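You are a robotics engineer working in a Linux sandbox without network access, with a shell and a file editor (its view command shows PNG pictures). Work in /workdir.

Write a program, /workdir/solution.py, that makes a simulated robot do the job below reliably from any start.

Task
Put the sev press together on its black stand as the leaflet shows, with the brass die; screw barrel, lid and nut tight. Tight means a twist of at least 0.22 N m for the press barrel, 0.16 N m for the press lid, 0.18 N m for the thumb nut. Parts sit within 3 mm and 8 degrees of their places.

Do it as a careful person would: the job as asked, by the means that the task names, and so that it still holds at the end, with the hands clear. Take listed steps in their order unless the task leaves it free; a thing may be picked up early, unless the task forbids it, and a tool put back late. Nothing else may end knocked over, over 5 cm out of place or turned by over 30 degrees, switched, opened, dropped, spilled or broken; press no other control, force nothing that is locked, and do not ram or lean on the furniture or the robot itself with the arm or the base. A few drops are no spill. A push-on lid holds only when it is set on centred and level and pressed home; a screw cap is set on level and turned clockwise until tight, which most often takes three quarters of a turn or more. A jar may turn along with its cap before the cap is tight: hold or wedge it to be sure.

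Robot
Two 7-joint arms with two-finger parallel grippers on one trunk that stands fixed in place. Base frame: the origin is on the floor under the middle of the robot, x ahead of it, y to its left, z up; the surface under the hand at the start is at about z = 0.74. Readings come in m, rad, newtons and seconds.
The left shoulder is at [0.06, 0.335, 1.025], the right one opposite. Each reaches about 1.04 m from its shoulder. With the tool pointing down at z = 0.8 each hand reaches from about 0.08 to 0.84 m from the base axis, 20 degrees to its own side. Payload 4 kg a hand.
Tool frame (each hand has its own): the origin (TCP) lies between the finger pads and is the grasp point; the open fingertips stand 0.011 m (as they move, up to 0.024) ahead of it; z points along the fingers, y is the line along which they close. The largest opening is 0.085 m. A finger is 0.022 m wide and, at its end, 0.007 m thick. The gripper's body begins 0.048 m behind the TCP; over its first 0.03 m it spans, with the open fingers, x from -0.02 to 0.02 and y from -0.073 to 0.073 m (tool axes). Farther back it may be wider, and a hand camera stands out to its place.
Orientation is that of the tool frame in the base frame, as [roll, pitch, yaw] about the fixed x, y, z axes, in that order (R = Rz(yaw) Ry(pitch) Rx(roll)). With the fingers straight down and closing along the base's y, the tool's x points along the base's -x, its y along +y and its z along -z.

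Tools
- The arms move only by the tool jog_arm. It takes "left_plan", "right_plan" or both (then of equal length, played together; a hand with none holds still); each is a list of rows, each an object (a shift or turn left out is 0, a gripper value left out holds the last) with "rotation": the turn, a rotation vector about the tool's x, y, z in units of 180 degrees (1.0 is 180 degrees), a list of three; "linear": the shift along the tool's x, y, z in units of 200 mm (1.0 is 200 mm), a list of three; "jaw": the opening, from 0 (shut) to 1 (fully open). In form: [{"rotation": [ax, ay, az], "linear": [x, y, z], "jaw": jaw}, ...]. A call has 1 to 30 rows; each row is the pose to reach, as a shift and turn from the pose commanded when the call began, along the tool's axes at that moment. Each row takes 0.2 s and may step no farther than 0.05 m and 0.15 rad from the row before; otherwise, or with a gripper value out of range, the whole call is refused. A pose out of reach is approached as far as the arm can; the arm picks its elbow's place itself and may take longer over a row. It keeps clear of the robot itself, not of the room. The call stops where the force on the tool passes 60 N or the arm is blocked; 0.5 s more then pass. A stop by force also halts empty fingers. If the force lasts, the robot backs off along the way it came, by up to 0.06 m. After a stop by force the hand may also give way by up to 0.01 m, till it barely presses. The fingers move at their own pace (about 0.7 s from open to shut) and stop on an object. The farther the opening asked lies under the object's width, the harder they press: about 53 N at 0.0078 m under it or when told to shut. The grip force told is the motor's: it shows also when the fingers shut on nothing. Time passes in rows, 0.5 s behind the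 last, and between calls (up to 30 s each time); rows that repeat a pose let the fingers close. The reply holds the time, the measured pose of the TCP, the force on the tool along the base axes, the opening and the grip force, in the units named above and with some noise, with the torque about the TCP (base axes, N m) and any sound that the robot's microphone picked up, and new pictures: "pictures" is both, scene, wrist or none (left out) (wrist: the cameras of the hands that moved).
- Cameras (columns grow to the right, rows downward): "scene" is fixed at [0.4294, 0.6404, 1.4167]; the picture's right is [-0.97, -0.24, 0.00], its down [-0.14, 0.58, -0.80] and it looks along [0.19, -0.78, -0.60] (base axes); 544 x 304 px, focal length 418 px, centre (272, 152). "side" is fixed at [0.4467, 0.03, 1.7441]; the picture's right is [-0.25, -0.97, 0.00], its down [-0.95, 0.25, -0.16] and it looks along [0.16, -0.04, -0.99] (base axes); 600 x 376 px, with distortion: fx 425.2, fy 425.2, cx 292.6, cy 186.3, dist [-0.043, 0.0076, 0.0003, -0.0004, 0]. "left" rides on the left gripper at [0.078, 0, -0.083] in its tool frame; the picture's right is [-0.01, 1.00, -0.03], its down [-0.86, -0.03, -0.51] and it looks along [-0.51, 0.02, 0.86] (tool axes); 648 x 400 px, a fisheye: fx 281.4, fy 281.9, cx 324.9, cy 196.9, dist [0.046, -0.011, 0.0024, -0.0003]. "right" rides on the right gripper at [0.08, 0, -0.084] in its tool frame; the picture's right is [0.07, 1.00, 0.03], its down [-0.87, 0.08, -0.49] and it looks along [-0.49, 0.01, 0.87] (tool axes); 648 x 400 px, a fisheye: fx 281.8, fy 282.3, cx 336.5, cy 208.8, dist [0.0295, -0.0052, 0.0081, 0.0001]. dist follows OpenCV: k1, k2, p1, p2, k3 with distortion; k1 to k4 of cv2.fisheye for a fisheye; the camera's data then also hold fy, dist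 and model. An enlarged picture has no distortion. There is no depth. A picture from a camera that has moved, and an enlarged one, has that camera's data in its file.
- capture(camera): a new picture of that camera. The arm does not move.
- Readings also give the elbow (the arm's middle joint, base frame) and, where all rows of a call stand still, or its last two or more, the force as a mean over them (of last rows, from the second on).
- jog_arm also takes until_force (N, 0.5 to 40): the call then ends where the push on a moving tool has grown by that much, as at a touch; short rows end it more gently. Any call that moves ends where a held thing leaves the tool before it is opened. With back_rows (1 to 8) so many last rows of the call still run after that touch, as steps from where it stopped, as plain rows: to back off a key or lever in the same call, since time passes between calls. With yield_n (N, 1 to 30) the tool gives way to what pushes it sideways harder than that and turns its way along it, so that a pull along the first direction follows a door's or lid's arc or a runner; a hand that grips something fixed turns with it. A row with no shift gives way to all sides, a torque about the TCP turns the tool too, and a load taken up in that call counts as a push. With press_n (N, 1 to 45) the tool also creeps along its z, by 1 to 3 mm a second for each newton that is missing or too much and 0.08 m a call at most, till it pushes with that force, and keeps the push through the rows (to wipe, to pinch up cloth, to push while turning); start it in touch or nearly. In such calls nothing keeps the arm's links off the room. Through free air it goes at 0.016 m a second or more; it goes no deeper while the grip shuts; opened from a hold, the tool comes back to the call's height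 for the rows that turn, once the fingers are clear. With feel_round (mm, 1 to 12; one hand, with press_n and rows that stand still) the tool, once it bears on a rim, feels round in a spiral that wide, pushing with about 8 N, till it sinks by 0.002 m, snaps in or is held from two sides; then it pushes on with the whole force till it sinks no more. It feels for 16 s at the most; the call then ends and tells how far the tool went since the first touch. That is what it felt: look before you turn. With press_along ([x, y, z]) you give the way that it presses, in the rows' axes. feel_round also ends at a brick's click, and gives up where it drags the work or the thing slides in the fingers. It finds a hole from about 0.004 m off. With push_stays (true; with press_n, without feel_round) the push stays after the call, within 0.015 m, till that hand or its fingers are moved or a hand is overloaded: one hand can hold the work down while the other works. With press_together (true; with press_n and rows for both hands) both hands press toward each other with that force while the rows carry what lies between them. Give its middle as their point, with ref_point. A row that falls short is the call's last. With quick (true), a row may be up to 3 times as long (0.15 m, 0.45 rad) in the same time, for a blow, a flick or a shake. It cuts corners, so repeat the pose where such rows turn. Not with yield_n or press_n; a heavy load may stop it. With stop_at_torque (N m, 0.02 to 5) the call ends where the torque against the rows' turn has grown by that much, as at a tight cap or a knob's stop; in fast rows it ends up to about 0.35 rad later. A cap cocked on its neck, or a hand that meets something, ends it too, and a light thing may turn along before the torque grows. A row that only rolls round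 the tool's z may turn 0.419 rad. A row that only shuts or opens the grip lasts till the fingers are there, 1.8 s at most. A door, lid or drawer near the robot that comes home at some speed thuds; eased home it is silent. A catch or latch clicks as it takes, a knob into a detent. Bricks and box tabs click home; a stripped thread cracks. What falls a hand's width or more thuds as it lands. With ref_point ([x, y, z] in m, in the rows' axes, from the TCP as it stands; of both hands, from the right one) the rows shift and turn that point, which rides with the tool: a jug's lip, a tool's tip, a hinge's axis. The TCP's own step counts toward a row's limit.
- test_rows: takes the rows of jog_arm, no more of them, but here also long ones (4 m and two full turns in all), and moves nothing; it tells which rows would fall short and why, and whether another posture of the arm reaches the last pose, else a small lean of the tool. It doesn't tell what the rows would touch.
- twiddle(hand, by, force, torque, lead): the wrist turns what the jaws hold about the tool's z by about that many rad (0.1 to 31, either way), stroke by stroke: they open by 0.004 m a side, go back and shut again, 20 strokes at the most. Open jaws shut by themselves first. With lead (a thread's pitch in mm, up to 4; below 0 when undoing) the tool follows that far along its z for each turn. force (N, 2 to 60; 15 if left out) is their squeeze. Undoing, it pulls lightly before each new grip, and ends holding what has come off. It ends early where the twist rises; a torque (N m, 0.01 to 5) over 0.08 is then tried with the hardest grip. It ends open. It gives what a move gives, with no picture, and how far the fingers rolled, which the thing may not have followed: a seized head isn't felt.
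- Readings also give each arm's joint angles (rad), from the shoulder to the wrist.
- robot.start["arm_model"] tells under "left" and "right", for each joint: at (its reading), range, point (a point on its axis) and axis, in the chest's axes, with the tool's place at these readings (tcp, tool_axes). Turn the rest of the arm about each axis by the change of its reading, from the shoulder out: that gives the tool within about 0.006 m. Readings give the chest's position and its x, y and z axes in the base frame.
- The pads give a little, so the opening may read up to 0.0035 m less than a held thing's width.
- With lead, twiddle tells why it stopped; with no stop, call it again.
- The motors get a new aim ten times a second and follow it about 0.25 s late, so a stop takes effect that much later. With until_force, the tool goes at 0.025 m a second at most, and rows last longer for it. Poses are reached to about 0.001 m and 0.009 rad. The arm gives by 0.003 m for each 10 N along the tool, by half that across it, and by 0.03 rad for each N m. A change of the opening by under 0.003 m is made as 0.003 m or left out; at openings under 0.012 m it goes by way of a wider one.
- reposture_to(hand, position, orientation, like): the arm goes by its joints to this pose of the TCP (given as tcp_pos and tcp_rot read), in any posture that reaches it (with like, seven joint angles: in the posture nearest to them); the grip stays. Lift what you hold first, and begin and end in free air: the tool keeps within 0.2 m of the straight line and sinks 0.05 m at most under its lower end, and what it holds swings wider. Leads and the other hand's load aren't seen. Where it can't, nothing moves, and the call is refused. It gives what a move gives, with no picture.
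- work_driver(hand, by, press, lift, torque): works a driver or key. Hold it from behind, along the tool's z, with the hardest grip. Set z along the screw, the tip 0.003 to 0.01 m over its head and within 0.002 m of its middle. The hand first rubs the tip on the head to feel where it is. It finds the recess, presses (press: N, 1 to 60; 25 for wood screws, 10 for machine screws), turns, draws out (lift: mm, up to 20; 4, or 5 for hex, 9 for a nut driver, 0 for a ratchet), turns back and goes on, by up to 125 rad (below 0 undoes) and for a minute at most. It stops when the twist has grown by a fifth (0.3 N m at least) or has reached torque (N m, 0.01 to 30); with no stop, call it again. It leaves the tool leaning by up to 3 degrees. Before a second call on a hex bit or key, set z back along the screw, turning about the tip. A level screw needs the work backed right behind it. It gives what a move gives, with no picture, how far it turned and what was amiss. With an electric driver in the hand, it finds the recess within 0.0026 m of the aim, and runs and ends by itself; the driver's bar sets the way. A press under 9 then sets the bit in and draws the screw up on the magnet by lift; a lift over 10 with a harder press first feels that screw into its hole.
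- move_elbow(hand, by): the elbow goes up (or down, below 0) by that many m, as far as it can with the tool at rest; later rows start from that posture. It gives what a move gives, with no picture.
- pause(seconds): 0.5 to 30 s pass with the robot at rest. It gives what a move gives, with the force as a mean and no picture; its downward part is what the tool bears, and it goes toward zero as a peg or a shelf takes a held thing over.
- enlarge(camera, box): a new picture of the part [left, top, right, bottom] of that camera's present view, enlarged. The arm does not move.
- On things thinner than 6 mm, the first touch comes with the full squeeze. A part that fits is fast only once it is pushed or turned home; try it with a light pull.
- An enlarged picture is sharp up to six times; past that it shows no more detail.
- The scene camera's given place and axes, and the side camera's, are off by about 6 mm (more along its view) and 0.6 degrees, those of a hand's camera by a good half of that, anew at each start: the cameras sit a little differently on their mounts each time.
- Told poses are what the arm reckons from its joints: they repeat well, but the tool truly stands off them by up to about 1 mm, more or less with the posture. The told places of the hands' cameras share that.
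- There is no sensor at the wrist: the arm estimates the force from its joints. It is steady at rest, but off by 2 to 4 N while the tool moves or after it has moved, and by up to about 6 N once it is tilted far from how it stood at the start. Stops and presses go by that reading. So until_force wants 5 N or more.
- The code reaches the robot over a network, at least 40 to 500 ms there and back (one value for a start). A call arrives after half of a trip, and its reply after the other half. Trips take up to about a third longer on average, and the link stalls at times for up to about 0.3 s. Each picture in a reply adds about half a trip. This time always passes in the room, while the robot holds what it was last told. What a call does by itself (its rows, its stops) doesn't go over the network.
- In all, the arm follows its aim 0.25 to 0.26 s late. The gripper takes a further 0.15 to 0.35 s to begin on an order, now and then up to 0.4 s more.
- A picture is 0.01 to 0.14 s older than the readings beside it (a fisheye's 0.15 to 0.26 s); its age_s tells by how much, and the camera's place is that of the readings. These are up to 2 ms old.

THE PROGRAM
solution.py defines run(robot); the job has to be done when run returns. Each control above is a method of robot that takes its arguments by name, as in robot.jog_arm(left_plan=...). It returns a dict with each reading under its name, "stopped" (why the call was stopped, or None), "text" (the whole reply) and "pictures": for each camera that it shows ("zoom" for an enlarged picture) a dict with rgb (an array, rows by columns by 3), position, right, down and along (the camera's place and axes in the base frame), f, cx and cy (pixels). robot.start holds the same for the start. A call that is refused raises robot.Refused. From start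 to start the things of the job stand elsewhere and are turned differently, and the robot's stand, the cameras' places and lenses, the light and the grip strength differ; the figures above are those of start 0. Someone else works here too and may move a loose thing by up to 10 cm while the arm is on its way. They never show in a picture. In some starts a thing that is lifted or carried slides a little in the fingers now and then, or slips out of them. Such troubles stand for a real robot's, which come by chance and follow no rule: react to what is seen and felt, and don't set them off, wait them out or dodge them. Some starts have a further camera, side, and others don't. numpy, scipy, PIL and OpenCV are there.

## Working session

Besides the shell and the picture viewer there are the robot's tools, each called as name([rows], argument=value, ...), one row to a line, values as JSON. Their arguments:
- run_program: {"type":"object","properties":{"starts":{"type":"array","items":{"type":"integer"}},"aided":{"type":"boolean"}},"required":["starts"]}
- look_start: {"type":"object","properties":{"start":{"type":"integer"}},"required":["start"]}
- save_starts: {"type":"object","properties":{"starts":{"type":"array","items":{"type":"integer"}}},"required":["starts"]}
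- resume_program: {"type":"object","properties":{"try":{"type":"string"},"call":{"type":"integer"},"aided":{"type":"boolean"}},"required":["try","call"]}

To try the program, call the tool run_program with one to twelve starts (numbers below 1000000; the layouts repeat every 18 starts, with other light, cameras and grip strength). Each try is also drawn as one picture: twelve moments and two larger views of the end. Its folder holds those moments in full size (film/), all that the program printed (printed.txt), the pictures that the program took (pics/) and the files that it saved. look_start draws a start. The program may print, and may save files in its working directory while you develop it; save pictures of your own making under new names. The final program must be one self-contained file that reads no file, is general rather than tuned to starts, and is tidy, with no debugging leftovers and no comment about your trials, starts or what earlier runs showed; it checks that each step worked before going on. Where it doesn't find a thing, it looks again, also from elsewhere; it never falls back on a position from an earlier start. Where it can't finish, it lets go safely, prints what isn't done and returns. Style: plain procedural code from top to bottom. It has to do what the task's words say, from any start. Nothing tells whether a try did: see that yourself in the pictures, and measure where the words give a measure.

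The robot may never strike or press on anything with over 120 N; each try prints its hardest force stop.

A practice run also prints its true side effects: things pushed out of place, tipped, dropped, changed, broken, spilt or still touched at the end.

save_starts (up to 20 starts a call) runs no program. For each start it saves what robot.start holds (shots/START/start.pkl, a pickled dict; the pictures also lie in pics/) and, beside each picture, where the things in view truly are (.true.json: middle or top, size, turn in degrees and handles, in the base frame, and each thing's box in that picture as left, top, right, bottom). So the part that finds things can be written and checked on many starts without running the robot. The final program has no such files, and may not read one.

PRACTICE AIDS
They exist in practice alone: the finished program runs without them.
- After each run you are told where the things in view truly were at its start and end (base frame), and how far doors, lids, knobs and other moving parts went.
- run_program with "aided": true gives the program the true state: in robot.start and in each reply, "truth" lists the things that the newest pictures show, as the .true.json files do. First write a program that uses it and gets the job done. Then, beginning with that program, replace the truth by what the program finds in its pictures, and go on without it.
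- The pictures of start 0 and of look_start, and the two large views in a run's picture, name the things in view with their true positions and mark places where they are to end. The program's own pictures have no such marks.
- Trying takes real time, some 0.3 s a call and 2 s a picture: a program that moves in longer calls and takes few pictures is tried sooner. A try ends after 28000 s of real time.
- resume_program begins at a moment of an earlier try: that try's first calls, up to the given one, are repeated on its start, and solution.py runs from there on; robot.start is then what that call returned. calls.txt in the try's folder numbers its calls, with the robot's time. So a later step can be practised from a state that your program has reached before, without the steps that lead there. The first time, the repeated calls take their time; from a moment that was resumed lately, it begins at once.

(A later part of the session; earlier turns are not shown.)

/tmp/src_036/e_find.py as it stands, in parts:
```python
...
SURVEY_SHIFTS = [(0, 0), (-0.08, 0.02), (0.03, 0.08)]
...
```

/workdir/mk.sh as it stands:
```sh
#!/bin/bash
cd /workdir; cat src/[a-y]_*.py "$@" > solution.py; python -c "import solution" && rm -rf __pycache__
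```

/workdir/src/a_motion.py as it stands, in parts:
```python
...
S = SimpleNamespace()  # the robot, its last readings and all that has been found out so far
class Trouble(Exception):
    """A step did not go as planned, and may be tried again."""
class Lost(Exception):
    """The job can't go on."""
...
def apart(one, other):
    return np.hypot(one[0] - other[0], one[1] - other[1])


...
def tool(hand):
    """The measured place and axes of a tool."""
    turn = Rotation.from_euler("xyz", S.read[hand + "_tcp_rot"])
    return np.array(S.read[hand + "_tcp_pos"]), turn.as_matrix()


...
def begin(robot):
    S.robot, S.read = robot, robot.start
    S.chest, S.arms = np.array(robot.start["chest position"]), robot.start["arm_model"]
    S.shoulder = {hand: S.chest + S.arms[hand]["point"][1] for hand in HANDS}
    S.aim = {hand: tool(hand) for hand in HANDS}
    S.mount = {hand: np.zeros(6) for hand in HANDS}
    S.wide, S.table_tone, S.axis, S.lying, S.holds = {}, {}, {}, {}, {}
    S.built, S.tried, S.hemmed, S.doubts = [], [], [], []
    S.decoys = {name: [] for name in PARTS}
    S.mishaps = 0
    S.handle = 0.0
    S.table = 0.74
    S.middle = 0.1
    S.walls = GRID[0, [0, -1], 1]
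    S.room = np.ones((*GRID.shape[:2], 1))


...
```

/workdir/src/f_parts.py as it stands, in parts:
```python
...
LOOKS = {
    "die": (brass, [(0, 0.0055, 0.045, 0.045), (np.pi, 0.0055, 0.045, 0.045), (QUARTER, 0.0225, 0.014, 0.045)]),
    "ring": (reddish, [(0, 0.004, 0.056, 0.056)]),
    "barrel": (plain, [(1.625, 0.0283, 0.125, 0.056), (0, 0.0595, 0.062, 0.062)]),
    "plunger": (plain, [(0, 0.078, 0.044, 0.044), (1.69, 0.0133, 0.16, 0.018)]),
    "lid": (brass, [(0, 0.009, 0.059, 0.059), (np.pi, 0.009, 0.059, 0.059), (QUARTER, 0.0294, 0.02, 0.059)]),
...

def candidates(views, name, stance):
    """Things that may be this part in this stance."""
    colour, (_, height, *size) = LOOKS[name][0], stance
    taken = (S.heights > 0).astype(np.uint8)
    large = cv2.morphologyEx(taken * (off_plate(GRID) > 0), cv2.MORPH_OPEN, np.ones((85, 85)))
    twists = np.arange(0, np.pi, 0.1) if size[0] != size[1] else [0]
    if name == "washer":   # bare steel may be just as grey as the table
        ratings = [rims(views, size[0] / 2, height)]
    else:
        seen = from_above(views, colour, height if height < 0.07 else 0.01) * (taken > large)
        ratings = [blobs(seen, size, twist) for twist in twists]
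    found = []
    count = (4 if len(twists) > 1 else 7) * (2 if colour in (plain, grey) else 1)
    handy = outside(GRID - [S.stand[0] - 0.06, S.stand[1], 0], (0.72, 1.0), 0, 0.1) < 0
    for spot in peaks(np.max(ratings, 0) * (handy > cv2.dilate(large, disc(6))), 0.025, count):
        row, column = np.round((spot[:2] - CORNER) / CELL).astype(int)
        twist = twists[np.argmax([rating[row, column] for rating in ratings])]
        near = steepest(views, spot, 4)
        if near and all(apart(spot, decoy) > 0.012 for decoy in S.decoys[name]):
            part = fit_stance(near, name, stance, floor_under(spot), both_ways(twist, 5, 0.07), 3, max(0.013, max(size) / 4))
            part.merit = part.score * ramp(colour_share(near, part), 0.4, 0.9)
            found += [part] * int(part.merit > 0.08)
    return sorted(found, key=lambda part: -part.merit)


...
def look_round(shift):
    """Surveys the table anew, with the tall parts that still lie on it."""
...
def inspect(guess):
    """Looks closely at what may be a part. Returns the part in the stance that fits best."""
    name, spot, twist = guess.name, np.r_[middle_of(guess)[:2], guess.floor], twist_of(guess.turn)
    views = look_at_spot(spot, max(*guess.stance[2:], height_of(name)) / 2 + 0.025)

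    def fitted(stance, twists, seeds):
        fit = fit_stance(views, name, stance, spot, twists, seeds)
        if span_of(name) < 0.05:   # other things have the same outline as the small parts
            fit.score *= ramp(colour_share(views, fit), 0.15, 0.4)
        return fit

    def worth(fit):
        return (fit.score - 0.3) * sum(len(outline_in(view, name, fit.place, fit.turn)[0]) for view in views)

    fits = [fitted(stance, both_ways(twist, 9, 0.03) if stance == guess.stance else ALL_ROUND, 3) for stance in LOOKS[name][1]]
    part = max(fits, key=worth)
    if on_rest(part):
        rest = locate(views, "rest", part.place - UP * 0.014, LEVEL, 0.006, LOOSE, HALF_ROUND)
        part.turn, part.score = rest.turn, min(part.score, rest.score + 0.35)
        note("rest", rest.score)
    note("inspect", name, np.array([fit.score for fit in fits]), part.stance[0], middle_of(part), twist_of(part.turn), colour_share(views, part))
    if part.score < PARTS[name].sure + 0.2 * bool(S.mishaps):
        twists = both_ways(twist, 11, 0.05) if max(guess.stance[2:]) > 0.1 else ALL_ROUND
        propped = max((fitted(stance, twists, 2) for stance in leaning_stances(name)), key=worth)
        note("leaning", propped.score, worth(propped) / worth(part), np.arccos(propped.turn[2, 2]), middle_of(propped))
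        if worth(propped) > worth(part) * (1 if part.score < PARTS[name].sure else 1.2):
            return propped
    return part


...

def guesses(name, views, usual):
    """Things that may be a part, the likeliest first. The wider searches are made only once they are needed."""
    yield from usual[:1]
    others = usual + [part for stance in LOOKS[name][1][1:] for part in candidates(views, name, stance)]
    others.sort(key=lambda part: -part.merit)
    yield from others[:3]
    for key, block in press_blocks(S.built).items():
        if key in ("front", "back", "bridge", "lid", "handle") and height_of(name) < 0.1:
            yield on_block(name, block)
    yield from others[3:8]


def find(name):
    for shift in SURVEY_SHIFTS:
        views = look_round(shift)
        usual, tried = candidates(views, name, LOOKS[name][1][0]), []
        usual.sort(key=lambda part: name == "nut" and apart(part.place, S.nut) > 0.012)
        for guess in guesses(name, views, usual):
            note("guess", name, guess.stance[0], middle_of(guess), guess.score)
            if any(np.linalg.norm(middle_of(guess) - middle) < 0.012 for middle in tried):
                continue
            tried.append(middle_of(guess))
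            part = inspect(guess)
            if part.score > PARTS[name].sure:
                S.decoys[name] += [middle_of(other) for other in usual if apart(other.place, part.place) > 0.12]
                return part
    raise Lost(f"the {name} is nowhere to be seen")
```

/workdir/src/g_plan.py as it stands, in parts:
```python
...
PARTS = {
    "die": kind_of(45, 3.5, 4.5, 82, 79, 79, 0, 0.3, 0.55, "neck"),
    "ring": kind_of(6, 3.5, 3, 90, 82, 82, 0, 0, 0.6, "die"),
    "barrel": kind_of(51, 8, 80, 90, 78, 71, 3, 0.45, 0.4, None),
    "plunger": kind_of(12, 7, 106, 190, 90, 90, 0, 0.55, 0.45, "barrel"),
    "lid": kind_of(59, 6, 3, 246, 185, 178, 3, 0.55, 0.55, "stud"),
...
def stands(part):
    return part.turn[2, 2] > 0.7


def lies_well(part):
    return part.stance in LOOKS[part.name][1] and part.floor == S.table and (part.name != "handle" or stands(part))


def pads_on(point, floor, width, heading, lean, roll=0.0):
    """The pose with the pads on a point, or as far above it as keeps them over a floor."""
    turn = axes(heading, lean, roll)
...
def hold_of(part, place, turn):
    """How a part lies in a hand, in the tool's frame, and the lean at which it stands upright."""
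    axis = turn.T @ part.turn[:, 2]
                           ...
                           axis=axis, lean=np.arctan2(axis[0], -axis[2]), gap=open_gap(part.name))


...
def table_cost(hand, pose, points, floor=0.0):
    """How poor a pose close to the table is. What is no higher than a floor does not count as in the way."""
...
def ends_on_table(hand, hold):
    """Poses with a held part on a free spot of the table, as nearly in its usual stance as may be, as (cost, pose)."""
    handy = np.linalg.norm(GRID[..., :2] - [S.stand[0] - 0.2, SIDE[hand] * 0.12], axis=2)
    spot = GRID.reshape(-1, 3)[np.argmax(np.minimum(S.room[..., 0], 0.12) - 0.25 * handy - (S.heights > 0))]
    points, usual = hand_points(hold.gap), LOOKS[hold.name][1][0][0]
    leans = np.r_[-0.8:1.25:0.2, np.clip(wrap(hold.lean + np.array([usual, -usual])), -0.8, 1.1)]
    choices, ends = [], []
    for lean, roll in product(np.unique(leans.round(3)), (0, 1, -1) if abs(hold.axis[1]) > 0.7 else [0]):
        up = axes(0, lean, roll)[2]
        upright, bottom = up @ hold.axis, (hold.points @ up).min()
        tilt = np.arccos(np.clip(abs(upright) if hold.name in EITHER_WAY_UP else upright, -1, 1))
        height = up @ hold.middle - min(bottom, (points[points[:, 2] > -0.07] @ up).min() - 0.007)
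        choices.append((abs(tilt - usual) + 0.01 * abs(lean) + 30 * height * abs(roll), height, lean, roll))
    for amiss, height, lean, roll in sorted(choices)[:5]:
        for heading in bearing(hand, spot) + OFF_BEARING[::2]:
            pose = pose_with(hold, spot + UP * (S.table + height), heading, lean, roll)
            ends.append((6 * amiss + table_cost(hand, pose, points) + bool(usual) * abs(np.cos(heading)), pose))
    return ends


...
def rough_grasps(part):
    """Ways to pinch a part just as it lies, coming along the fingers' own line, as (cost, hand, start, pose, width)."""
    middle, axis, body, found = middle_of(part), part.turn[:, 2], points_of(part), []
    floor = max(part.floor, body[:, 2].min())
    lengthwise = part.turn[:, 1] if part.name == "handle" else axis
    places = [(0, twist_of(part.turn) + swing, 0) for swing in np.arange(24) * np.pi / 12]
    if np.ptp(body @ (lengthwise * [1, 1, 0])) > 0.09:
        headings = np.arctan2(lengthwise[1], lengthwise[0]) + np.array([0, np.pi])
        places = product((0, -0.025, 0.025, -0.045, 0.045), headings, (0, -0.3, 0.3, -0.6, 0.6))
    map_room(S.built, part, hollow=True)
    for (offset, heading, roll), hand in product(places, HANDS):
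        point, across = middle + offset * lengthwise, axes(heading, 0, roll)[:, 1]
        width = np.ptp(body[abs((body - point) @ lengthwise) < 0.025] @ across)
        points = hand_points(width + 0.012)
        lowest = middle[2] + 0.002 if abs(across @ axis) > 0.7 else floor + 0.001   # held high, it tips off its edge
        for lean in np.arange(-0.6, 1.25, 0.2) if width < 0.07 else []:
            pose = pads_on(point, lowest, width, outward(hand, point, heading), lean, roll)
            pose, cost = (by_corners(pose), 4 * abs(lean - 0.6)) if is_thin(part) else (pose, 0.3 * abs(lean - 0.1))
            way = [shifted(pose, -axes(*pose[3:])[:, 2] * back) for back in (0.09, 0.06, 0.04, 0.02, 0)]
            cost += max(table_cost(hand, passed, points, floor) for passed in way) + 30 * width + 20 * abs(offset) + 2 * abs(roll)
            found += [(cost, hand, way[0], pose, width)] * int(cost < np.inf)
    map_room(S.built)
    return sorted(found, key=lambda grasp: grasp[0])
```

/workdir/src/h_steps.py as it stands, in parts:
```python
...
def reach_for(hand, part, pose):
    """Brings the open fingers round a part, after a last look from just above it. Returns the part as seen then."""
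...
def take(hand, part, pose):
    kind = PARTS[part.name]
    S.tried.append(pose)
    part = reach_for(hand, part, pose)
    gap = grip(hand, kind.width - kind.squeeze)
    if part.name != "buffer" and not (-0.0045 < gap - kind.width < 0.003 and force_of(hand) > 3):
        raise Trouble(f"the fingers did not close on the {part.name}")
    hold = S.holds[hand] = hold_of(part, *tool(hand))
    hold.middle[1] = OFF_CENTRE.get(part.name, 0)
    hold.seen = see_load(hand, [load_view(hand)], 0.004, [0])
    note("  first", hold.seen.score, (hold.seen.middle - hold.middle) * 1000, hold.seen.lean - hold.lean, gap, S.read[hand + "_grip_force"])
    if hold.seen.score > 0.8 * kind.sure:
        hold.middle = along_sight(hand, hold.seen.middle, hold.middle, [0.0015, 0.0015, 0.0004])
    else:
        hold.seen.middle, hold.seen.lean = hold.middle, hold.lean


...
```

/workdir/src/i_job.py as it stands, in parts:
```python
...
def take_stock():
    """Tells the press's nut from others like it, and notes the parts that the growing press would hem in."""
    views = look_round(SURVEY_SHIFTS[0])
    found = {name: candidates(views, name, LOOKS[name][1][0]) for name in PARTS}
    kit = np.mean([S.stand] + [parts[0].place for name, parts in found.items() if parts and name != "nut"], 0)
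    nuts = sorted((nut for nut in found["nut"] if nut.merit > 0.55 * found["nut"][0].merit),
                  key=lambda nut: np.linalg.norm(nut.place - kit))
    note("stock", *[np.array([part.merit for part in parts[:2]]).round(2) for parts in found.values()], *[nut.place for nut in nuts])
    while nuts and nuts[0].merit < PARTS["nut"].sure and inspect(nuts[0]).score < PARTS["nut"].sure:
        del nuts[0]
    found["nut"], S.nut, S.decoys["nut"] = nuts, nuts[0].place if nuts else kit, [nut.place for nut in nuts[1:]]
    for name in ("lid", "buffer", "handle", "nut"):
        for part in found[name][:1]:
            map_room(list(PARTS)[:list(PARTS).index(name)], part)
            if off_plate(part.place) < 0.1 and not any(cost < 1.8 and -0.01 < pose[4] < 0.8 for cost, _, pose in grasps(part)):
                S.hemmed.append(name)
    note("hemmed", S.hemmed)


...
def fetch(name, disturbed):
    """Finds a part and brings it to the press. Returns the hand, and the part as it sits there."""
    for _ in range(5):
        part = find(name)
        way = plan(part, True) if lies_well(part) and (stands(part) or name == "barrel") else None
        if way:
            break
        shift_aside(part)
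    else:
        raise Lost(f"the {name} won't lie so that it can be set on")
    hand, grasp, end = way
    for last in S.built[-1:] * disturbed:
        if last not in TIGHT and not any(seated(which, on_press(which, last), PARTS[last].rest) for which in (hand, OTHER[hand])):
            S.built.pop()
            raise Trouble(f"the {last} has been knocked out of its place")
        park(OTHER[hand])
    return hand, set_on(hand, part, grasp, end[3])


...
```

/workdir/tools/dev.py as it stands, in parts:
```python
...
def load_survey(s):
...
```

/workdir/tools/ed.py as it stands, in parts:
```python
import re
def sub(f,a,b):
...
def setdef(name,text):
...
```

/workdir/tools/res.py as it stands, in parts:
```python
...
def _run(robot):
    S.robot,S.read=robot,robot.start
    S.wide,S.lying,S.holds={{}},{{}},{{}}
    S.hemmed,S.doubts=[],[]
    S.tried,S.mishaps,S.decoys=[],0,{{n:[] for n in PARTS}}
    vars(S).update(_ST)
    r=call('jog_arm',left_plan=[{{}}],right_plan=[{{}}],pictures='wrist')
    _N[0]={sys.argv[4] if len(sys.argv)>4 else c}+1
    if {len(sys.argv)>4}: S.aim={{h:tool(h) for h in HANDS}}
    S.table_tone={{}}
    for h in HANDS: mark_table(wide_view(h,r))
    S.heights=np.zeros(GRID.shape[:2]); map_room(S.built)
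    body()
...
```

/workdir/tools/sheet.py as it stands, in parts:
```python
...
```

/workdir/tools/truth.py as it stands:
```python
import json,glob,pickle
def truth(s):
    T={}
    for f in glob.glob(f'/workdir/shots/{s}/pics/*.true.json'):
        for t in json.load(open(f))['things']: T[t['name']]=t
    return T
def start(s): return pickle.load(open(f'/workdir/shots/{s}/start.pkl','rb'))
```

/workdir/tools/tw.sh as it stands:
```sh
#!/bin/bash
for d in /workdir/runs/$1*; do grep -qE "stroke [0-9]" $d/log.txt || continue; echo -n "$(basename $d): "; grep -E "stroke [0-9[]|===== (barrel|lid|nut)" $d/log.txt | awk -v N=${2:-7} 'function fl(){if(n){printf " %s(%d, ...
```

```bash
cd /workdir && cat > /tmp/e3.py <<'E'
exec(open('/workdir/tools/ed.py').read())
sub('f','''    if part.score < PARTS[name].sure + 0.2 * bool(S.mishaps):''','''    if part.score < PARTS[name].sure + 0.2 * (name == "ring"):   # a propped ring fits fairly well as a flat one''')
sub('f','else 1.2):','else 1.12):')
setdef('lies_well','''
def lies_well(part):
    """Tells whether a part lies plainly on the table, and has not been missed there again and again."""
    return (part.stance in LOOKS[part.name][1] and part.floor == S.table and (part.name != "handle" or stands(part))
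            and sum(apart(part.place, place) < 0.006 for place in S.missed) < 2)
''')
sub('h','''    S.tried.append(pose)
    part = reach_for(hand, part, pose)''','''    S.tried.append(pose)
    S.missed.append(part.place)
    part = reach_for(hand, part, pose)''')
sub('h','''    hold = S.holds[hand] = hold_of(part, *tool(hand))''','''    S.missed.clear()
    hold = S.holds[hand] = hold_of(part, *tool(hand))''')
sub('a','S.built, S.tried, S.hemmed, S.doubts = [], [], [], []','S.built, S.tried, S.missed, S.hemmed, S.doubts = [], [], [], [], []')
sub('/workdir/tools/res.py','S.hemmed,S.doubts=[],[]','S.hemmed,S.doubts,S.missed=[],[],[]')
sub('g','''            cost += max(table_cost(hand, passed, points, floor) for passed in way) + 30 * width + 20 * abs(offset) + 2 * abs(roll)
''','''            cost += max(table_cost(hand, passed, points, floor) for passed in way)
            cost += 30 * width + 20 * abs(offset) + 2 * abs(roll) + 4 * min(abs(across @ axis), 0.3)
''')
sub('g','''        choices.append((abs(tilt - usual) + 0.01''','''        amiss = abs(tilt - usual)
        if hold.name == "plunger" and amiss > 0.2:   # it would fall over, so it is laid down
            amiss = 1 + abs(tilt - LOOKS["plunger"][1][1][0])
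        choices.append((amiss + 0.01''')
sub('f','''def candidates(views, name, stance):
    """Things that may be this part in this stance."""''','''def candidates(views, name, stance, breadth=1.0):
    """Things that may be this part in this stance, on a stretch of table round the stand."""''')
sub('f','(0.72, 1.0), 0, 0.1)','(0.72, breadth), 0, 0.1)')
sub('f','def guesses(name, views, usual):','def guesses(name, views, usual, breadth):')
sub('f','for part in candidates(views, name, stance)]','for part in candidates(views, name, stance, breadth)]')
sub('f','''    for shift in SURVEY_SHIFTS:
        views = look_round(shift)
        usual, tried = candidates(views, name, LOOKS[name][1][0]), []''','''    for shift, breadth in zip(SURVEY_SHIFTS, (1.0, 1.0, 1.3)):
        views = look_round(shift)
        usual, tried = candidates(views, name, LOOKS[name][1][0], breadth), []''')
sub('f','guesses(name, views, usual):','guesses(name, views, usual, breadth):')
sub('i','found = {name: candidates(views, name, LOOKS[name][1][0]) for name in PARTS}','found = {name: candidates(views, name, LOOKS[name][1][0], 1.3 if name == "nut" else 1.0) for name in PARTS}')
sub('i','''raise Lost(f"the {name} won't lie''','''raise Trouble(f"the {name} won't lie''')
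E
python /tmp/e3.py; echo "S.missed=[]; S.hemmed=[]" >> tools/dev.py
cat > /tmp/t36.py <<'E'
exec(open('/workdir/tools/dev.py').read())
from multiprocessing import Pool
cv2.setNumThreads(1)
def job(s):
    vs=load_survey(s); T=truth(s); S.stand=np.r_[S.stand[:2],S.table]
    C=T['thumb nut']['centre'] if 'thumb nut' in T else [9,9]
    print(s,*[' '.join('%s%.2f@%.2f'%('*'*int(apart(p.place,C)<.012),p.merit,p.place[1]-S.stand[1]) for p in candidates(vs,'nut',LOOKS['nut'][1][0],b)[:4])+' |' for b in (1,1.3)],flush=True)
Pool(2).map(job,range(18),1)
E
python /tmp/t36.py
```

```text
1 *0.80@-0.06 0.60@0.41 0.32@-0.24 0.16@0.07 | *0.80@-0.06 0.60@0.41 0.32@-0.24 0.16@0.07 |
0 0.75@0.35 *0.71@0.11 0.24@0.13 0.19@-0.14 | 0.75@0.35 *0.71@0.11 0.24@0.13 0.19@-0.14 |
2 0.33@-0.20 *0.27@-0.03 0.27@0.42 0.15@-0.13 | 0.43@0.63 0.33@-0.20 0.31@0.62 *0.27@-0.03 |
3 *0.71@0.15 0.56@0.37 0.29@-0.21 0.17@-0.10 | *0.71@0.15 0.56@0.37 0.29@-0.21 0.17@-0.10 |
5 0.56@0.40 *0.51@0.09 0.25@-0.06 0.18@-0.24 | 0.56@0.40 *0.51@0.09 0.28@0.63 0.25@-0.06 |
4 0.64@0.45 *0.64@0.13 0.34@0.07 0.22@0.01 | 0.64@0.45 *0.64@0.13 0.34@0.07 0.22@0.01 |
6 *0.51@-0.25 0.50@0.46 0.30@0.19 0.15@0.01 | *0.51@-0.25 0.50@0.46 0.30@0.19 0.30@0.62 |
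7 *0.64@-0.18 0.41@0.37 0.30@-0.22 0.17@0.12 | *0.64@-0.18 0.41@0.37 0.30@-0.22 0.20@0.65 |
8 0.85@0.43 *0.82@0.10 0.36@-0.23 0.20@-0.01 | 0.85@0.43 *0.82@0.10 0.36@-0.23 0.20@-0.01 |
9 0.85@0.40 *0.81@0.12 0.25@-0.02 0.18@0.05 | 0.85@0.40 *0.81@0.12 0.25@-0.02 0.25@0.64 |
11 *0.77@0.14 0.73@0.38 0.27@0.06 0.22@-0.35 | *0.77@0.14 0.73@0.38 0.27@0.06 0.22@-0.35 |
10 0.74@0.35 *0.69@-0.19 0.28@0.30 0.21@-0.09 | 0.74@0.35 *0.69@-0.19 0.28@0.30 0.24@0.64 |
12 0.75@0.40 *0.73@-0.16 0.28@0.17 0.20@0.49 | 0.75@0.40 *0.73@-0.16 0.28@0.17 0.22@0.57 |
13 0.82@0.42 *0.81@-0.23 0.27@0.35 0.18@-0.12 | 0.82@0.42 *0.81@-0.23 0.44@0.62 0.27@0.35 |
14 0.82@0.40 *0.74@-0.03 0.27@0.14 0.19@-0.21 | 0.82@0.40 *0.74@-0.03 0.27@0.14 0.19@-0.21 |
15 *0.82@0.11 0.81@0.38 0.29@-0.16 0.17@0.25 | *0.82@0.11 0.81@0.38 0.34@0.62 0.29@-0.16 |
16 *0.81@-0.13 0.72@0.43 0.20@-0.05 0.17@-0.22 | *0.81@-0.13 0.72@0.43 0.20@-0.05 0.17@-0.22 |
17 *0.81@-0.10 0.81@0.37 0.36@-0.38 0.14@0.19 | *0.81@-0.10 0.81@0.37 0.36@-0.38 0.14@0.19 |
```

```bash
cd /workdir && python - <<'E'
exec(open('/workdir/tools/ed.py').read())
sub('i',', 1.3 if name == "nut" else 1.0) for',') for')
E
echo "_P=dict(die=.3,ring=.3,barrel=.3,plunger=.4,lid=.4,buffer=.3,handle=1,washer=.3,nut=.4)" > /tmp/p.py; ./mk.sh exp/log.py /tmp/p.py exp/drop.py && python -m pyflakes solution.py 2>&1 | head; rm -rf /tmp/src_037; cp -r src /tmp/src_037; df -h /workdir | tail -1
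```

```text
python3.13: No module named pyflakes
/dev/vda        252G   12G   70G  15% /
```

run_program(starts=[110,111,112,113,114,115,116,117,118,119], aided=true)

```text
start 110: the program ran to its end; ended at 2275 s after 941 calls; force stops 0; side effects: none; picture: runs/037_start110/film.png
truly, at the start (base frame, m): fine sev die middle [0.74, -0.181, 0.737], turned 146.0 degrees; sealing ring middle [0.698, 0.182, 0.736], turned -151.0 degrees; press plunger middle [0.551, -0.311, 0.81], turned 2.0 degrees; rubber buffer middle [0.434, -0.136, 0.739], turned 80.0 degrees; press handle middle [0.665, -0.124, 0.741], turned 107.0 degrees; steel washer middle [0.735, -0.295, 0.747], turned -39.0 degrees; press barrel middle [0.804, 0.268, 0.76], turned -5.0 degrees; press lid middle [0.591, -0.117, 0.741], turned -108.0 degrees; thumb nut middle [0.517, -0.001, 0.738], turned 20.0 degrees; star die middle [0.59, 0.172, 0.737], turned -111.0 degrees; ribbon die middle [0.582, 0.311, 0.737], turned -53.0 degrees; wide spacer middle [0.588, 0.388, 0.744], turned -94.0 degrees
truly, at the end (base frame, m): fine sev die middle [0.679, 0.03, 0.816], turned 165.0 degrees; sealing ring middle [0.679, 0.03, 0.818], turned -129.0 degrees; press plunger middle [0.679, 0.031, 0.9], turned -5.0 degrees; rubber buffer middle [0.678, 0.031, 0.934], turned 3.0 degrees; press handle middle [0.679, 0.031, 0.956], turned -86.0 degrees; steel washer middle [0.679, 0.031, 0.966], turned -58.0 degrees; press barrel middle [0.678, 0.031, 0.862], turned 45.0 degrees; press lid middle [0.678, 0.031, 0.918], turned -13.0 degrees; thumb nut middle [0.679, 0.031, 0.973], turned 7.0 degrees; ribbon die middle [0.582, 0.311, 0.737], turned -53.0 degrees; wide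 spacer middle [0.588, 0.388, 0.744], turned -94.0 degrees; star die middle [0.59, 0.172, 0.737], turned -111.0 degrees; narrow spacer middle [0.601, 0.49, 0.738], turned -92.0 degrees; narrow spacer middle [0.649, 0.441, 0.738], turned -117.0 degrees; end collar middle [0.549, 0.525, 0.736], turned -115.0 degrees; narrow spacer middle [0.656, 0.507, 0.738], turned -133.0 degrees
deliberate drop plunger; trying again
deliberate drop lid; trying again
deliberate drop handle; trying again
The press is together, with barrel, lid and nut tight.

start 111: the program ran to its end; ended at 1840 s after 897 calls; force stops 0; side effects: none; picture: runs/037_start111/film.png
truly, at the start (base frame, m): fine sev die middle [0.457, -0.198, 0.744], turned -30.0 degrees; sealing ring middle [0.482, 0.077, 0.743], turned -146.0 degrees; press plunger middle [0.522, -0.288, 0.817], turned 155.0 degrees; rubber buffer middle [0.656, -0.326, 0.746], turned -65.0 degrees; press handle middle [0.656, -0.168, 0.748], turned -90.0 degrees; steel washer middle [0.662, 0.323, 0.754], turned -56.0 degrees; press barrel middle [0.693, 0.169, 0.768], turned 129.0 degrees; press lid middle [0.497, -0.095, 0.748], turned -123.0 degrees; thumb nut middle [0.468, 0.153, 0.745], turned 156.0 degrees; star die middle [0.525, 0.206, 0.744], turned -148.0 degrees; ribbon die middle [0.511, 0.288, 0.744], turned -77.0 degrees; wide spacer middle [0.537, 0.4, 0.751], turned -151.0 degrees; washer rest middle [0.662, 0.323, 0.746], turned -56.0 degrees
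truly, at the end (base frame, m): fine sev die middle [0.668, 0.005, 0.823], turned -148.0 degrees; sealing ring middle [0.667, 0.005, 0.825], turned -83.0 degrees; press plunger middle [0.668, 0.005, 0.907], turned 79.0 degrees; rubber buffer middle [0.667, 0.005, 0.942], turned -61.0 degrees; press handle middle [0.668, 0.005, 0.963], turned 88.0 degrees; steel washer middle [0.667, 0.004, 0.973], turned -119.0 degrees; press barrel middle [0.667, 0.005, 0.869], turned -88.0 degrees; press lid middle [0.667, 0.005, 0.926], turned 96.0 degrees; thumb nut middle [0.668, 0.005, 0.98], turned 79.0 degrees; ribbon die middle [0.511, 0.288, 0.744], turned -77.0 degrees; wide spacer middle [0.537, 0.4, 0.751], turned -151.0 degrees; star die middle [0.525, 0.206, 0.744], turned -148.0 degrees; washer rest middle [0.662, 0.323, 0.746], turned -56.0 degrees; narrow spacer middle [0.634, 0.417, 0.745], turned -81.0 degrees; end collar middle [0.552, 0.489, 0.743], turned -82.0 degrees; narrow spacer middle [0.641, 0.47, 0.745], turned -97.0 degrees
the die is no longer where it was; trying again
deliberate drop plunger; trying again
deliberate drop handle; trying again
The press is together, with barrel, lid and nut tight.

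start 112: the program ran to its end; ended at 2173 s after 1035 calls; force stops 0; side effects: none; picture: runs/037_start112/film.png
truly, at the start (base frame, m): fine sev die middle [0.36, 0.159, 0.739], turned 157.0 degrees; sealing ring middle [0.5, 0.04, 0.738], turned 4.0 degrees; press plunger middle [0.428, -0.09, 0.812], turned 168.0 degrees; rubber buffer middle [0.593, -0.166, 0.741], turned 14.0 degrees; press handle middle [0.759, -0.185, 0.743], turned -43.0 degrees; steel washer middle [0.609, -0.035, 0.749], turned 91.0 degrees; press barrel middle [0.531, 0.198, 0.762], turned -138.0 degrees; press lid middle [0.438, 0.088, 0.743], turned 165.0 degrees; thumb nut middle [0.712, 0.222, 0.74], turned 59.0 degrees; washer rest middle [0.606, -0.031, 0.741], turned -102.0 degrees; star die middle [0.571, 0.312, 0.739], turned -104.0 degrees; ribbon die middle [0.515, 0.425, 0.739], turned -139.0 degrees; narrow spacer middle [0.639, 0.453, 0.74], turned -134.0 degrees; wide spacer middle [0.557, 0.528, 0.746], turned -104.0 degrees
truly, at the end (base frame, m): fine sev die middle [0.628, 0.095, 0.818], turned 136.0 degrees; sealing ring middle [0.628, 0.096, 0.82], turned 12.0 degrees; press plunger middle [0.629, 0.096, 0.902], turned 79.0 degrees; rubber buffer middle [0.628, 0.096, 0.936], turned 23.0 degrees; press handle middle [0.629, 0.096, 0.958], turned -90.0 degrees; steel washer middle [0.629, 0.096, 0.968], turned 119.0 degrees; press barrel middle [0.628, 0.096, 0.864], turned -13.0 degrees; press lid middle [0.628, 0.096, 0.92], turned -61.0 degrees; thumb nut middle [0.629, 0.096, 0.975], turned -64.0 degrees; ribbon die middle [0.515, 0.425, 0.739], turned -139.0 degrees; star die middle [0.571, 0.312, 0.739], turned -104.0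 degrees; wide spacer middle [0.557, 0.528, 0.746], turned -104.0 degrees; narrow spacer middle [0.639, 0.453, 0.74], turned -134.0 degrees; end collar middle [0.513, 0.573, 0.738], turned -81.0 degrees; washer rest middle [0.606, -0.031, 0.741], turned -102.0 degrees; narrow spacer middle [0.621, 0.562, 0.74], turned -47.0 degrees
deliberate drop plunger; trying again
deliberate drop handle; trying again
the fingers missed the handle; trying again
The press is together, with barrel, lid and nut tight.

start 113: the program ran to its end; ended at 2646 s after 1159 calls; force stops 0; side effects: none; picture: runs/037_start113/film.png
truly, at the start (base frame, m): fine sev die middle [0.535, -0.074, 0.74], turned -6.0 degrees; sealing ring middle [0.588, -0.157, 0.739], turned -49.0 degrees; press plunger middle [0.622, -0.305, 0.813], turned -59.0 degrees; rubber buffer middle [0.738, 0.12, 0.742], turned -45.0 degrees; press handle middle [0.707, -0.269, 0.744], turned -58.0 degrees; steel washer middle [0.728, 0.197, 0.75], turned -68.0 degrees; press barrel middle [0.636, 0.11, 0.767], turned 116.0 degrees; press lid middle [0.55, -0.256, 0.744], turned -163.0 degrees; thumb nut middle [0.551, 0.077, 0.741], turned 59.0 degrees; star die middle [0.566, 0.193, 0.74], turned -38.0 degrees; ribbon die middle [0.55, 0.293, 0.74], turned -112.0 degrees; wide spacer middle [0.535, 0.406, 0.747], turned -102.0 degrees
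truly, at the end (base frame, m): fine sev die middle [0.694, -0.008, 0.819], turned 12.0 degrees; sealing ring middle [0.693, -0.009, 0.821], turned 141.0 degrees; press plunger middle [0.693, -0.009, 0.903], turned -99.0 degrees; rubber buffer middle [0.693, -0.008, 0.937], turned -21.0 degrees; press handle middle [0.693, -0.009, 0.959], turned -89.0 degrees; steel washer middle [0.694, -0.008, 0.969], turned -120.0 degrees; press barrel middle [0.694, -0.008, 0.865], turned 24.0 degrees; press lid middle [0.694, -0.008, 0.921], turned -4.0 degrees; thumb nut middle [0.693, -0.009, 0.976], turned 1.0 degrees; ribbon die middle [0.55, 0.293, 0.74], turned -112.0 degrees; wide spacer middle [0.535, 0.406, 0.747], turned -102.0 degrees; star die middle [0.566, 0.193, 0.74], turned -38.0 degrees; end collar middle [0.634, 0.419, 0.739], turned -88.0 degrees; narrow spacer middle [0.679, 0.381, 0.741], turned -32.0 degrees; narrow spacer middle [0.679, 0.463, 0.741], turned -102.0 degrees; washer rest middle [0.731, 0.197, 0.742], turned -67.0 degrees
deliberate drop ring; trying again
the plunger is no longer where it was; trying again
deliberate drop plunger; trying again
deliberate drop handle; trying again
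the fingers missed the handle; trying again
deliberate drop nut; trying again
The press is together, with barrel, lid and nut tight.

start 114: the program ran to its end; ended at 2984 s after 1532 calls; force stops 0; side effects: none; picture: runs/037_start114/film.png
truly, at the start (base frame, m): fine sev die middle [0.737, 0.245, 0.74], turned -48.0 degrees; sealing ring middle [0.534, -0.135, 0.738], turned 152.0 degrees; press plunger middle [0.738, -0.172, 0.812], turned -11.0 degrees; rubber buffer middle [0.53, -0.032, 0.741], turned -2.0 degrees; press handle middle [0.67, -0.068, 0.743], turned 22.0 degrees; steel washer middle [0.774, -0.053, 0.749], turned -72.0 degrees; press barrel middle [0.683, 0.399, 0.763], turned 22.0 degrees; press lid middle [0.553, 0.09, 0.743], turned 66.0 degrees; thumb nut middle [0.681, -0.19, 0.74], turned 142.0 degrees; ribbon die middle [0.541, 0.318, 0.74], turned -62.0 degrees; star die middle [0.623, 0.242, 0.74], turned -52.0 degrees; washer rest middle [0.778, -0.049, 0.741], turned -78.0 degrees; wide spacer middle [0.599, 0.487, 0.746], turned -126.0 degrees; narrow spacer middle [0.66, 0.485, 0.74], turned -89.0 degrees; end collar middle [0.554, 0.521, 0.738], turned -102.0 degrees
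truly, at the end (base frame, m): 
the die is no longer where it was; trying again
deliberate drop ring; trying again
LOST the ring is nowhere to be seen
deliberate drop barrel; trying again
deliberate drop lid; trying again
the lid won't lie so that it can be set on; trying again
deliberate drop handle; trying again
deliberate drop washer; trying again
The press is together, with barrel, lid and nut tight.

start 115: the program ran to its end; ended at 3241 s after 1614 calls; force stops 0; side effects: none; picture: runs/037_start115/film.png
truly, at the start (base frame, m): fine sev die middle [0.558, -0.214, 0.747], turned -175.0 degrees; sealing ring middle [0.399, 0.075, 0.746], turned 171.0 degrees; press plunger middle [0.465, -0.066, 0.82], turned 119.0 degrees; rubber buffer middle [0.486, 0.05, 0.749], turned 119.0 degrees; press handle middle [0.55, 0.144, 0.751], turned -177.0 degrees; steel washer middle [0.559, -0.313, 0.757], turned -76.0 degrees; press barrel middle [0.776, 0.289, 0.77], turned -69.0 degrees; press lid middle [0.696, 0.11, 0.751], turned 149.0 degrees; thumb nut middle [0.695, -0.18, 0.748], turned 121.0 degrees; star die middle [0.558, 0.258, 0.747], turned -82.0 degrees; ribbon die middle [0.505, 0.318, 0.747], turned -57.0 degrees; washer rest middle [0.555, -0.315, 0.749], turned -60.0 degrees; wide spacer middle [0.527, 0.397, 0.754], turned -96.0 degrees; narrow spacer middle [0.574, 0.428, 0.748], turned -42.0 degrees; knurled nut middle [0.705, 0.372, 0.747], turned -113.0 degrees; narrow spacer middle [0.62, 0.457, 0.748], turned -138.0 degrees
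truly, at the end (base frame, m): fine sev die middle [0.641, 0.002, 0.826], turned -48.0 degrees; sealing ring middle [0.642, 0.002, 0.828], turned -173.0 degrees; press plunger middle [0.642, 0.001, 0.91], turned -101.0 degrees; rubber buffer middle [0.642, 0.001, 0.944], turned 105.0 degrees; press handle middle [0.642, 0.001, 0.965], turned -89.0 degrees; steel washer middle [0.642, 0.001, 0.975], turned -80.0 degrees; press barrel middle [0.642, 0.001, 0.872], turned -146.0 degrees; press lid middle [0.642, 0.001, 0.928], turned 21.0 degrees; thumb nut middle [0.642, 0.001, 0.982], turned -2.0 degrees; ribbon die middle [0.505, 0.318, 0.747], turned -57.0 degrees; washer rest middle [0.555, -0.315, 0.749], turned -60.0 degrees; wide spacer middle [0.527, 0.397, 0.754], turned -96.0 degrees; star die middle [0.558, 0.258, 0.747], turned -82.0 degrees; narrow spacer middle [0.574, 0.428, 0.748], turned -42.0 degrees; narrow spacer middle [0.62, 0.457, 0.748], turned -138.0 degrees; end collar middle [0.526, 0.52, 0.746], turned -99.0 degrees
deliberate drop die; trying again
deliberate drop ring; trying again
the ring is no longer where it was; trying again
the ring is no longer where it was; trying again
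a part has slipped out of the fingers; trying again
deliberate drop plunger; trying again
deliberate drop handle; trying again
the handle won't lie so that it can be set on; trying again
the right elbow would come too near a wall; trying again
deliberate drop nut; trying again
a part has slipped out of the fingers; trying again
The press is together, with barrel, lid and nut tight.

start 116: the program ran to its end; ended at 2035 s after 1084 calls; force stops 0; side effects: none; picture: runs/037_start116/film.png
truly, at the start (base frame, m): fine sev die middle [0.704, -0.218, 0.755], turned 145.0 degrees; sealing ring middle [0.611, -0.258, 0.753], turned 158.0 degrees; press plunger middle [0.604, -0.348, 0.827], turned -134.0 degrees; rubber buffer middle [0.491, 0.071, 0.756], turned -123.0 degrees; press handle middle [0.753, -0.158, 0.758], turned -68.0 degrees; steel washer middle [0.623, -0.121, 0.764], turned 78.0 degrees; press barrel middle [0.754, 0.34, 0.778], turned -148.0 degrees; press lid middle [0.571, 0.02, 0.758], turned 81.0 degrees; thumb nut middle [0.633, 0.108, 0.755], turned -171.0 degrees; ribbon die middle [0.565, 0.283, 0.755], turned -94.0 degrees; star die middle [0.645, 0.169, 0.755], turned -28.0 degrees; washer rest middle [0.626, -0.122, 0.756], turned -90.0 degrees; wide spacer middle [0.634, 0.374, 0.761], turned -75.0 degrees
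truly, at the end (base frame, m): fine sev die middle [0.744, 0.011, 0.834], turned 90.0 degrees; sealing ring middle [0.743, 0.011, 0.835], turned -163.0 degrees; press plunger middle [0.743, 0.012, 0.917], turned 173.0 degrees; rubber buffer middle [0.743, 0.012, 0.952], turned 69.0 degrees; press handle middle [0.743, 0.012, 0.973], turned -87.0 degrees; steel washer middle [0.743, 0.012, 0.983], turned 105.0 degrees; press barrel middle [0.743, 0.012, 0.88], turned -42.0 degrees; press lid middle [0.743, 0.012, 0.936], turned 139.0 degrees; thumb nut middle [0.743, 0.012, 0.99], turned 15.0 degrees; ribbon die middle [0.565, 0.283, 0.755], turned -94.0 degrees; wide spacer middle [0.634, 0.374, 0.761], turned -75.0 degrees; end collar middle [0.59, 0.481, 0.753], turned -131.0 degrees; washer rest middle [0.626, -0.122, 0.756], turned -90.0 degrees; star die middle [0.645, 0.169, 0.755], turned -28.0 degrees; narrow spacer middle [0.699, 0.384, 0.755], turned -49.0 degrees; end collar middle [0.581, 0.546, 0.753], turned -92.0 degrees
deliberate drop die; trying again
deliberate drop barrel; trying again
deliberate drop lid; trying again
deliberate drop buffer; trying again
a part has slipped out of the fingers; trying again
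The press is together, with barrel, lid and nut tight.

start 117: the program ran to its end; ended at 1919 s after 1017 calls; force stops 0; side effects: none; picture: runs/037_start117/film.png
truly, at the start (base frame, m): fine sev die middle [0.535, 0.027, 0.741], turned -29.0 degrees; sealing ring middle [0.551, 0.105, 0.739], turned -134.0 degrees; press plunger middle [0.531, -0.229, 0.813], turned -27.0 degrees; rubber buffer middle [0.604, -0.125, 0.742], turned -72.0 degrees; press handle middle [0.698, -0.271, 0.744], turned 147.0 degrees; steel washer middle [0.487, -0.363, 0.75], turned 140.0 degrees; press barrel middle [0.75, 0.258, 0.764], turned 66.0 degrees; press lid middle [0.782, 0.118, 0.744], turned 161.0 degrees; thumb nut middle [0.627, 0.18, 0.741], turned 124.0 degrees; washer rest middle [0.491, -0.363, 0.742], turned -61.0 degrees; star die middle [0.557, 0.255, 0.741], turned -87.0 degrees; ribbon die middle [0.615, 0.343, 0.741], turned -106.0 degrees; wide spacer middle [0.55, 0.462, 0.747], turned -138.0 degrees
truly, at the end (base frame, m): fine sev die middle [0.676, 0.055, 0.82], turned -46.0 degrees; sealing ring middle [0.675, 0.056, 0.821], turned -124.0 degrees; press plunger middle [0.676, 0.056, 0.903], turned -101.0 degrees; rubber buffer middle [0.676, 0.056, 0.938], turned -87.0 degrees; press handle middle [0.676, 0.056, 0.959], turned 88.0 degrees; steel washer middle [0.676, 0.056, 0.969], turned -30.0 degrees; press barrel middle [0.676, 0.056, 0.865], turned 153.0 degrees; press lid middle [0.676, 0.056, 0.922], turned 7.0 degrees; thumb nut middle [0.676, 0.056, 0.976], turned 158.0 degrees; wide spacer middle [0.55, 0.462, 0.747], turned -138.0 degrees; washer rest middle [0.491, -0.363, 0.742], turned -61.0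 degrees; star die middle [0.557, 0.255, 0.741], turned -87.0 degrees; ribbon die middle [0.615, 0.343, 0.741], turned -106.0 degrees; narrow spacer middle [0.652, 0.443, 0.741], turned -103.0 degrees; end collar middle [0.559, 0.569, 0.739], turned -138.0 degrees; narrow spacer middle [0.62, 0.553, 0.741], turned -37.0 degrees
deliberate drop barrel; trying again
deliberate drop plunger; trying again
deliberate drop handle; trying again
the right elbow would come too near a wall; trying again
The press is together, with barrel, lid and nut tight.

start 118: the program ran to its end; ended at 2657 s after 1204 calls; force stops 0; side effects: none; picture: runs/037_start118/film.png
truly, at the start (base frame, m): fine sev die middle [0.702, 0.356, 0.75], turned 172.0 degrees; sealing ring middle [0.618, 0.11, 0.748], turned -4.0 degrees; press plunger middle [0.557, -0.208, 0.822], turned 21.0 degrees; rubber buffer middle [0.56, -0.055, 0.751], turned 133.0 degrees; press handle middle [0.496, 0.177, 0.753], turned 47.0 degrees; steel washer middle [0.75, 0.209, 0.759], turned 75.0 degrees; press barrel middle [0.748, -0.087, 0.773], turned -56.0 degrees; press lid middle [0.632, -0.051, 0.753], turned 119.0 degrees; thumb nut middle [0.502, -0.133, 0.75], turned 150.0 degrees; star die middle [0.627, 0.212, 0.75], turned -148.0 degrees; ribbon die middle [0.591, 0.296, 0.75], turned -63.0 degrees
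truly, at the end (base frame, m): fine sev die middle [0.701, 0.059, 0.829], turned 133.0 degrees; sealing ring middle [0.701, 0.058, 0.83], turned 42.0 degrees; press plunger middle [0.7, 0.059, 0.912], turned 77.0 degrees; rubber buffer middle [0.7, 0.059, 0.947], turned 174.0 degrees; press handle middle [0.7, 0.059, 0.968], turned -93.0 degrees; steel washer middle [0.699, 0.059, 0.978], turned 45.0 degrees; press barrel middle [0.701, 0.059, 0.874], turned -71.0 degrees; press lid middle [0.701, 0.059, 0.931], turned -70.0 degrees; thumb nut middle [0.7, 0.059, 0.985], turned 11.0 degrees; ribbon die middle [0.591, 0.296, 0.75], turned -63.0 degrees; wide spacer middle [0.581, 0.483, 0.756], turned -144.0 degrees; star die middle [0.627, 0.212, 0.75], turned -148.0 degrees; narrow spacer middle [0.656, 0.5, 0.75], turned -61.0 degrees; end collar middle [0.582, 0.578, 0.748], turned -102.0 degrees; narrow spacer middle [0.716, 0.446, 0.75], turned -43.0 degrees; end collar middle [0.64, 0.577, 0.748], turned -110.0 degrees
the plunger is no longer where it was; trying again
deliberate drop plunger; trying again
deliberate drop buffer; trying again
deliberate drop handle; trying again
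The press is together, with barrel, lid and nut tight.

start 119: the program did not end by itself; ended at 8799 s after 3873 calls; force stops 0; side effects: sp nut on the floor; sr narrow3 was pushed out of place; sp handle is still touched; sr narrow3 is still touched; picture: runs/037_start119/film.png
truly, at the start (base frame, m): fine sev die middle [0.532, 0.142, 0.745], turned 167.0 degrees; sealing ring middle [0.507, -0.026, 0.743], turned -33.0 degrees; press plunger middle [0.73, -0.269, 0.817], turned 140.0 degrees; rubber buffer middle [0.63, -0.136, 0.746], turned -38.0 degrees; press handle middle [0.716, -0.13, 0.748], turned 79.0 degrees; steel washer middle [0.752, 0.417, 0.754], turned 71.0 degrees; press barrel middle [0.664, 0.287, 0.768], turned -75.0 degrees; press lid middle [0.538, -0.267, 0.748], turned -68.0 degrees; thumb nut middle [0.796, 0.232, 0.745], turned -20.0 degrees; star die middle [0.568, 0.259, 0.745], turned -136.0 degrees; ribbon die middle [0.525, 0.424, 0.745], turned -95.0 degrees
truly, at the end (base frame, m): fine sev die middle [0.687, 0.094, 0.824], turned 137.0 degrees; sealing ring middle [0.687, 0.095, 0.825], turned -10.0 degrees; press plunger middle [0.687, 0.095, 0.907], turned -85.0 degrees; rubber buffer middle [0.687, 0.095, 0.942], turned -2.0 degrees; press handle middle [0.686, 0.095, 0.964], turned 96.0 degrees; steel washer middle [0.687, 0.095, 0.974], turned 56.0 degrees; press barrel middle [0.687, 0.095, 0.869], turned -88.0 degrees; press lid middle [0.687, 0.095, 0.926], turned -125.0 degrees; thumb nut middle [0.135, 0.501, 0.005], turned -63.0 degrees; narrow spacer middle [0.686, 0.095, 0.984], turned -163.0 degrees; star die middle [0.568, 0.259, 0.745], turned -136.0 degrees; sev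 press leaflet middle [0.949, 0.123, 0.872], turned -84.0 degrees; washer rest middle [0.752, 0.417, 0.746], turned -109.0 degrees; narrow spacer middle [0.64, 0.453, 0.745], turned -88.0 degrees; ribbon die middle [0.525, 0.424, 0.745], turned -95.0 degrees; knurled nut middle [0.687, 0.482, 0.745], turned -71.0 degrees
the die is no longer where it was; trying again
deliberate drop barrel; trying again
deliberate drop plunger; trying again
deliberate drop handle; trying again
the right elbow would come too near a wall; trying again
deliberate drop washer; trying again
deliberate drop nut; trying again
there is no way to take the nut; trying again
the nut did not come tight; trying again
the nut did not come tight; trying again
the nut did not come tight; trying again
the nut did not come tight; trying again
the nut did not come tight; trying again
the nut did not come tight; trying again
the nut did not come tight; trying again
the nut did not come tight; trying again
the nut did not come tight; trying again
the nut did not come tight; trying again
the nut did not come tight; trying again
the nut did not come tight; trying again
the nut did not come tight; trying again
```

```bash
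cd /workdir; tools/tw.sh 037 6 | cut -c1-200; grep -hE "LOST|leant|heard: [^t]" runs/037*/log.txt | cut -c1-150 | head; for s in 115 117 119; do echo "## $s"; grep -B7 "TROUBLE the right elbow" runs/037_start$s/log.txt | cut -c1-170; done
```

```text
037_start110:  barrel(10,F32): 1 -4 -3 82 65 64 lid(10,F32): -6 -2 9 81 82 86 nut(32,F83): 11 21 20 37 16 30
037_start111:  barrel(10,F22): 1 -6 -5 40 44 35 lid(10,F23): -1 0 -4 44 37 32 nut(31,F22): 13 0 23 10 28 25
037_start112:  barrel(12,F46): 3 84 9 19 51 81 lid(10,F53): 16 13 -2 82 128 121 nut(24,F42): 16 3 -7 47 43 53
037_start113:  barrel(11,F22): -10 -11 69 -10 44 52 lid(10,F21): 1 3 2 87 105 105 nut(34,F21): 6 12 10 67 42 72
037_start114:  barrel(12,F33): 0 28 18 54 20 38 lid(9,F33): 12 -18 25 5 62 64 nut(29,F33): 7 3 4 38 45 49
037_start115:  barrel(10,F34): 4 13 6 105 87 92 lid(10,F41): -2 -20 11 96 109 137 nut(27,F34): 13 23 -15 18 17 12 nut(3,F40): 82 47 56
037_start116:  barrel(11,F31): -2 -7 50 51 26 57 lid(10,F31): -3 5 -2 90 61 55 nut(41,F31): 6 0 0 24 40 30
037_start117:  barrel(10,F33): -3 22 4 154 125 91 lid(10,F33): 4 4 4 150 180 179 nut(26,F34): 1 2 12 65 91 90
037_start118:  barrel(19,F19): 30 17 25 41 2 30 lid(12,F19): 14 11 23 17 27 43 nut(49,F19): 21 25 25 7 15 18
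037_start119:  barrel(11,F29): 6 -2 -1 92 74 50 lid(10,F31): -3 -1 9 100 125 69 nut(34,F44): -1 5 -1 -5 -3 8 nut(50,F45): 3 9 11 3 6 4 nut(34,F45): -13 6 1 9 -4 7 nut(50,F42): 1 2 1 1 6 9 nut(34,F46):
c353 v137 t704 LOST the ring is nowhere to be seen [0.561, 0.094, 0.756]
## 115
c1207 v379 t2435   change [0.3862 -0.7751 -0.6796] 0.0242
c1207 v379 t2435   mid [0.6429 0.0021 1.027]
c1208 v379 t2437 settle 0 [-0.2322 -0.1067 0.2371]
c1209 v379 t2441 down handle 0 0.2295 True [-2.6, 0.3, 0.5]
c1210 v379 t2443 square 0.2232 None
c1212 v379 t2448    >> elbow guard right [0.35 -0.39 1.32] [-0.596 0.818]
c1214 v379 t2450    >> elbow guard right [0.37 -0.41 1.3] [-0.596 0.818]
c1215 v379 t2451 TROUBLE the right elbow would come too near a wall
## 117
c705 v233 t1397 square 0.215 None
c707 v233 t1400    >> elbow guard right [0.38 -0.3 1.3] [-0.548 0.818]
c709 v233 t1402    >> elbow guard right [0.42 -0.34 1.24] [-0.548 0.818]
c711 v233 t1404    >> ['right hand out of reach, approached as far as the arm can: row 2 (row 2: joint 7 at its end (1 is at the shoul']
c711 v233 t1404    >> elbow guard right [0.472 -0.3301 1.111] [-0.548 0.818]
c713 v233 t1406    >> ['right hand out of reach, approached as far as the arm can: row 1 (row 1: joint 7 at its end (1 is at the shoul']
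c713 v233 t1406    >> elbow guard right [0.47 -0.3341 1.119] [-0.548 0.818]
c714 v233 t1407 TROUBLE the right elbow would come too near a wall
## 119
c680 v221 t1400 plan handle False right 3.675 [0.6708 -0.0018 0.7679 -0.2272 0.9 0] [0.49 -0.13 0.77 2.07 0.91 0] 0.006
c685 v222 t1407 last look handle 0.6171 [0.1305 -0.1256 -0.0772]
c686 v222 t1408 settle 0 [0.2264 -0.0845 -0.265]
c689 v223 t1412    true handle [0.68, -0.004, 0.748] 0 -12
c689 v223 t1412   first 0.7827 [-1.64 0.23 1.13] -0.0113 0.022 28.4
c690 v223 t1412 set down handle [0.49 -0.13 0.79 2.07 0.91 0]
c697 v223 t1430    >> elbow guard right [0.07 -0.32 1.45] [-0.534 0.818]
c698 v223 t1431 TROUBLE the right elbow would come too near a wall
```

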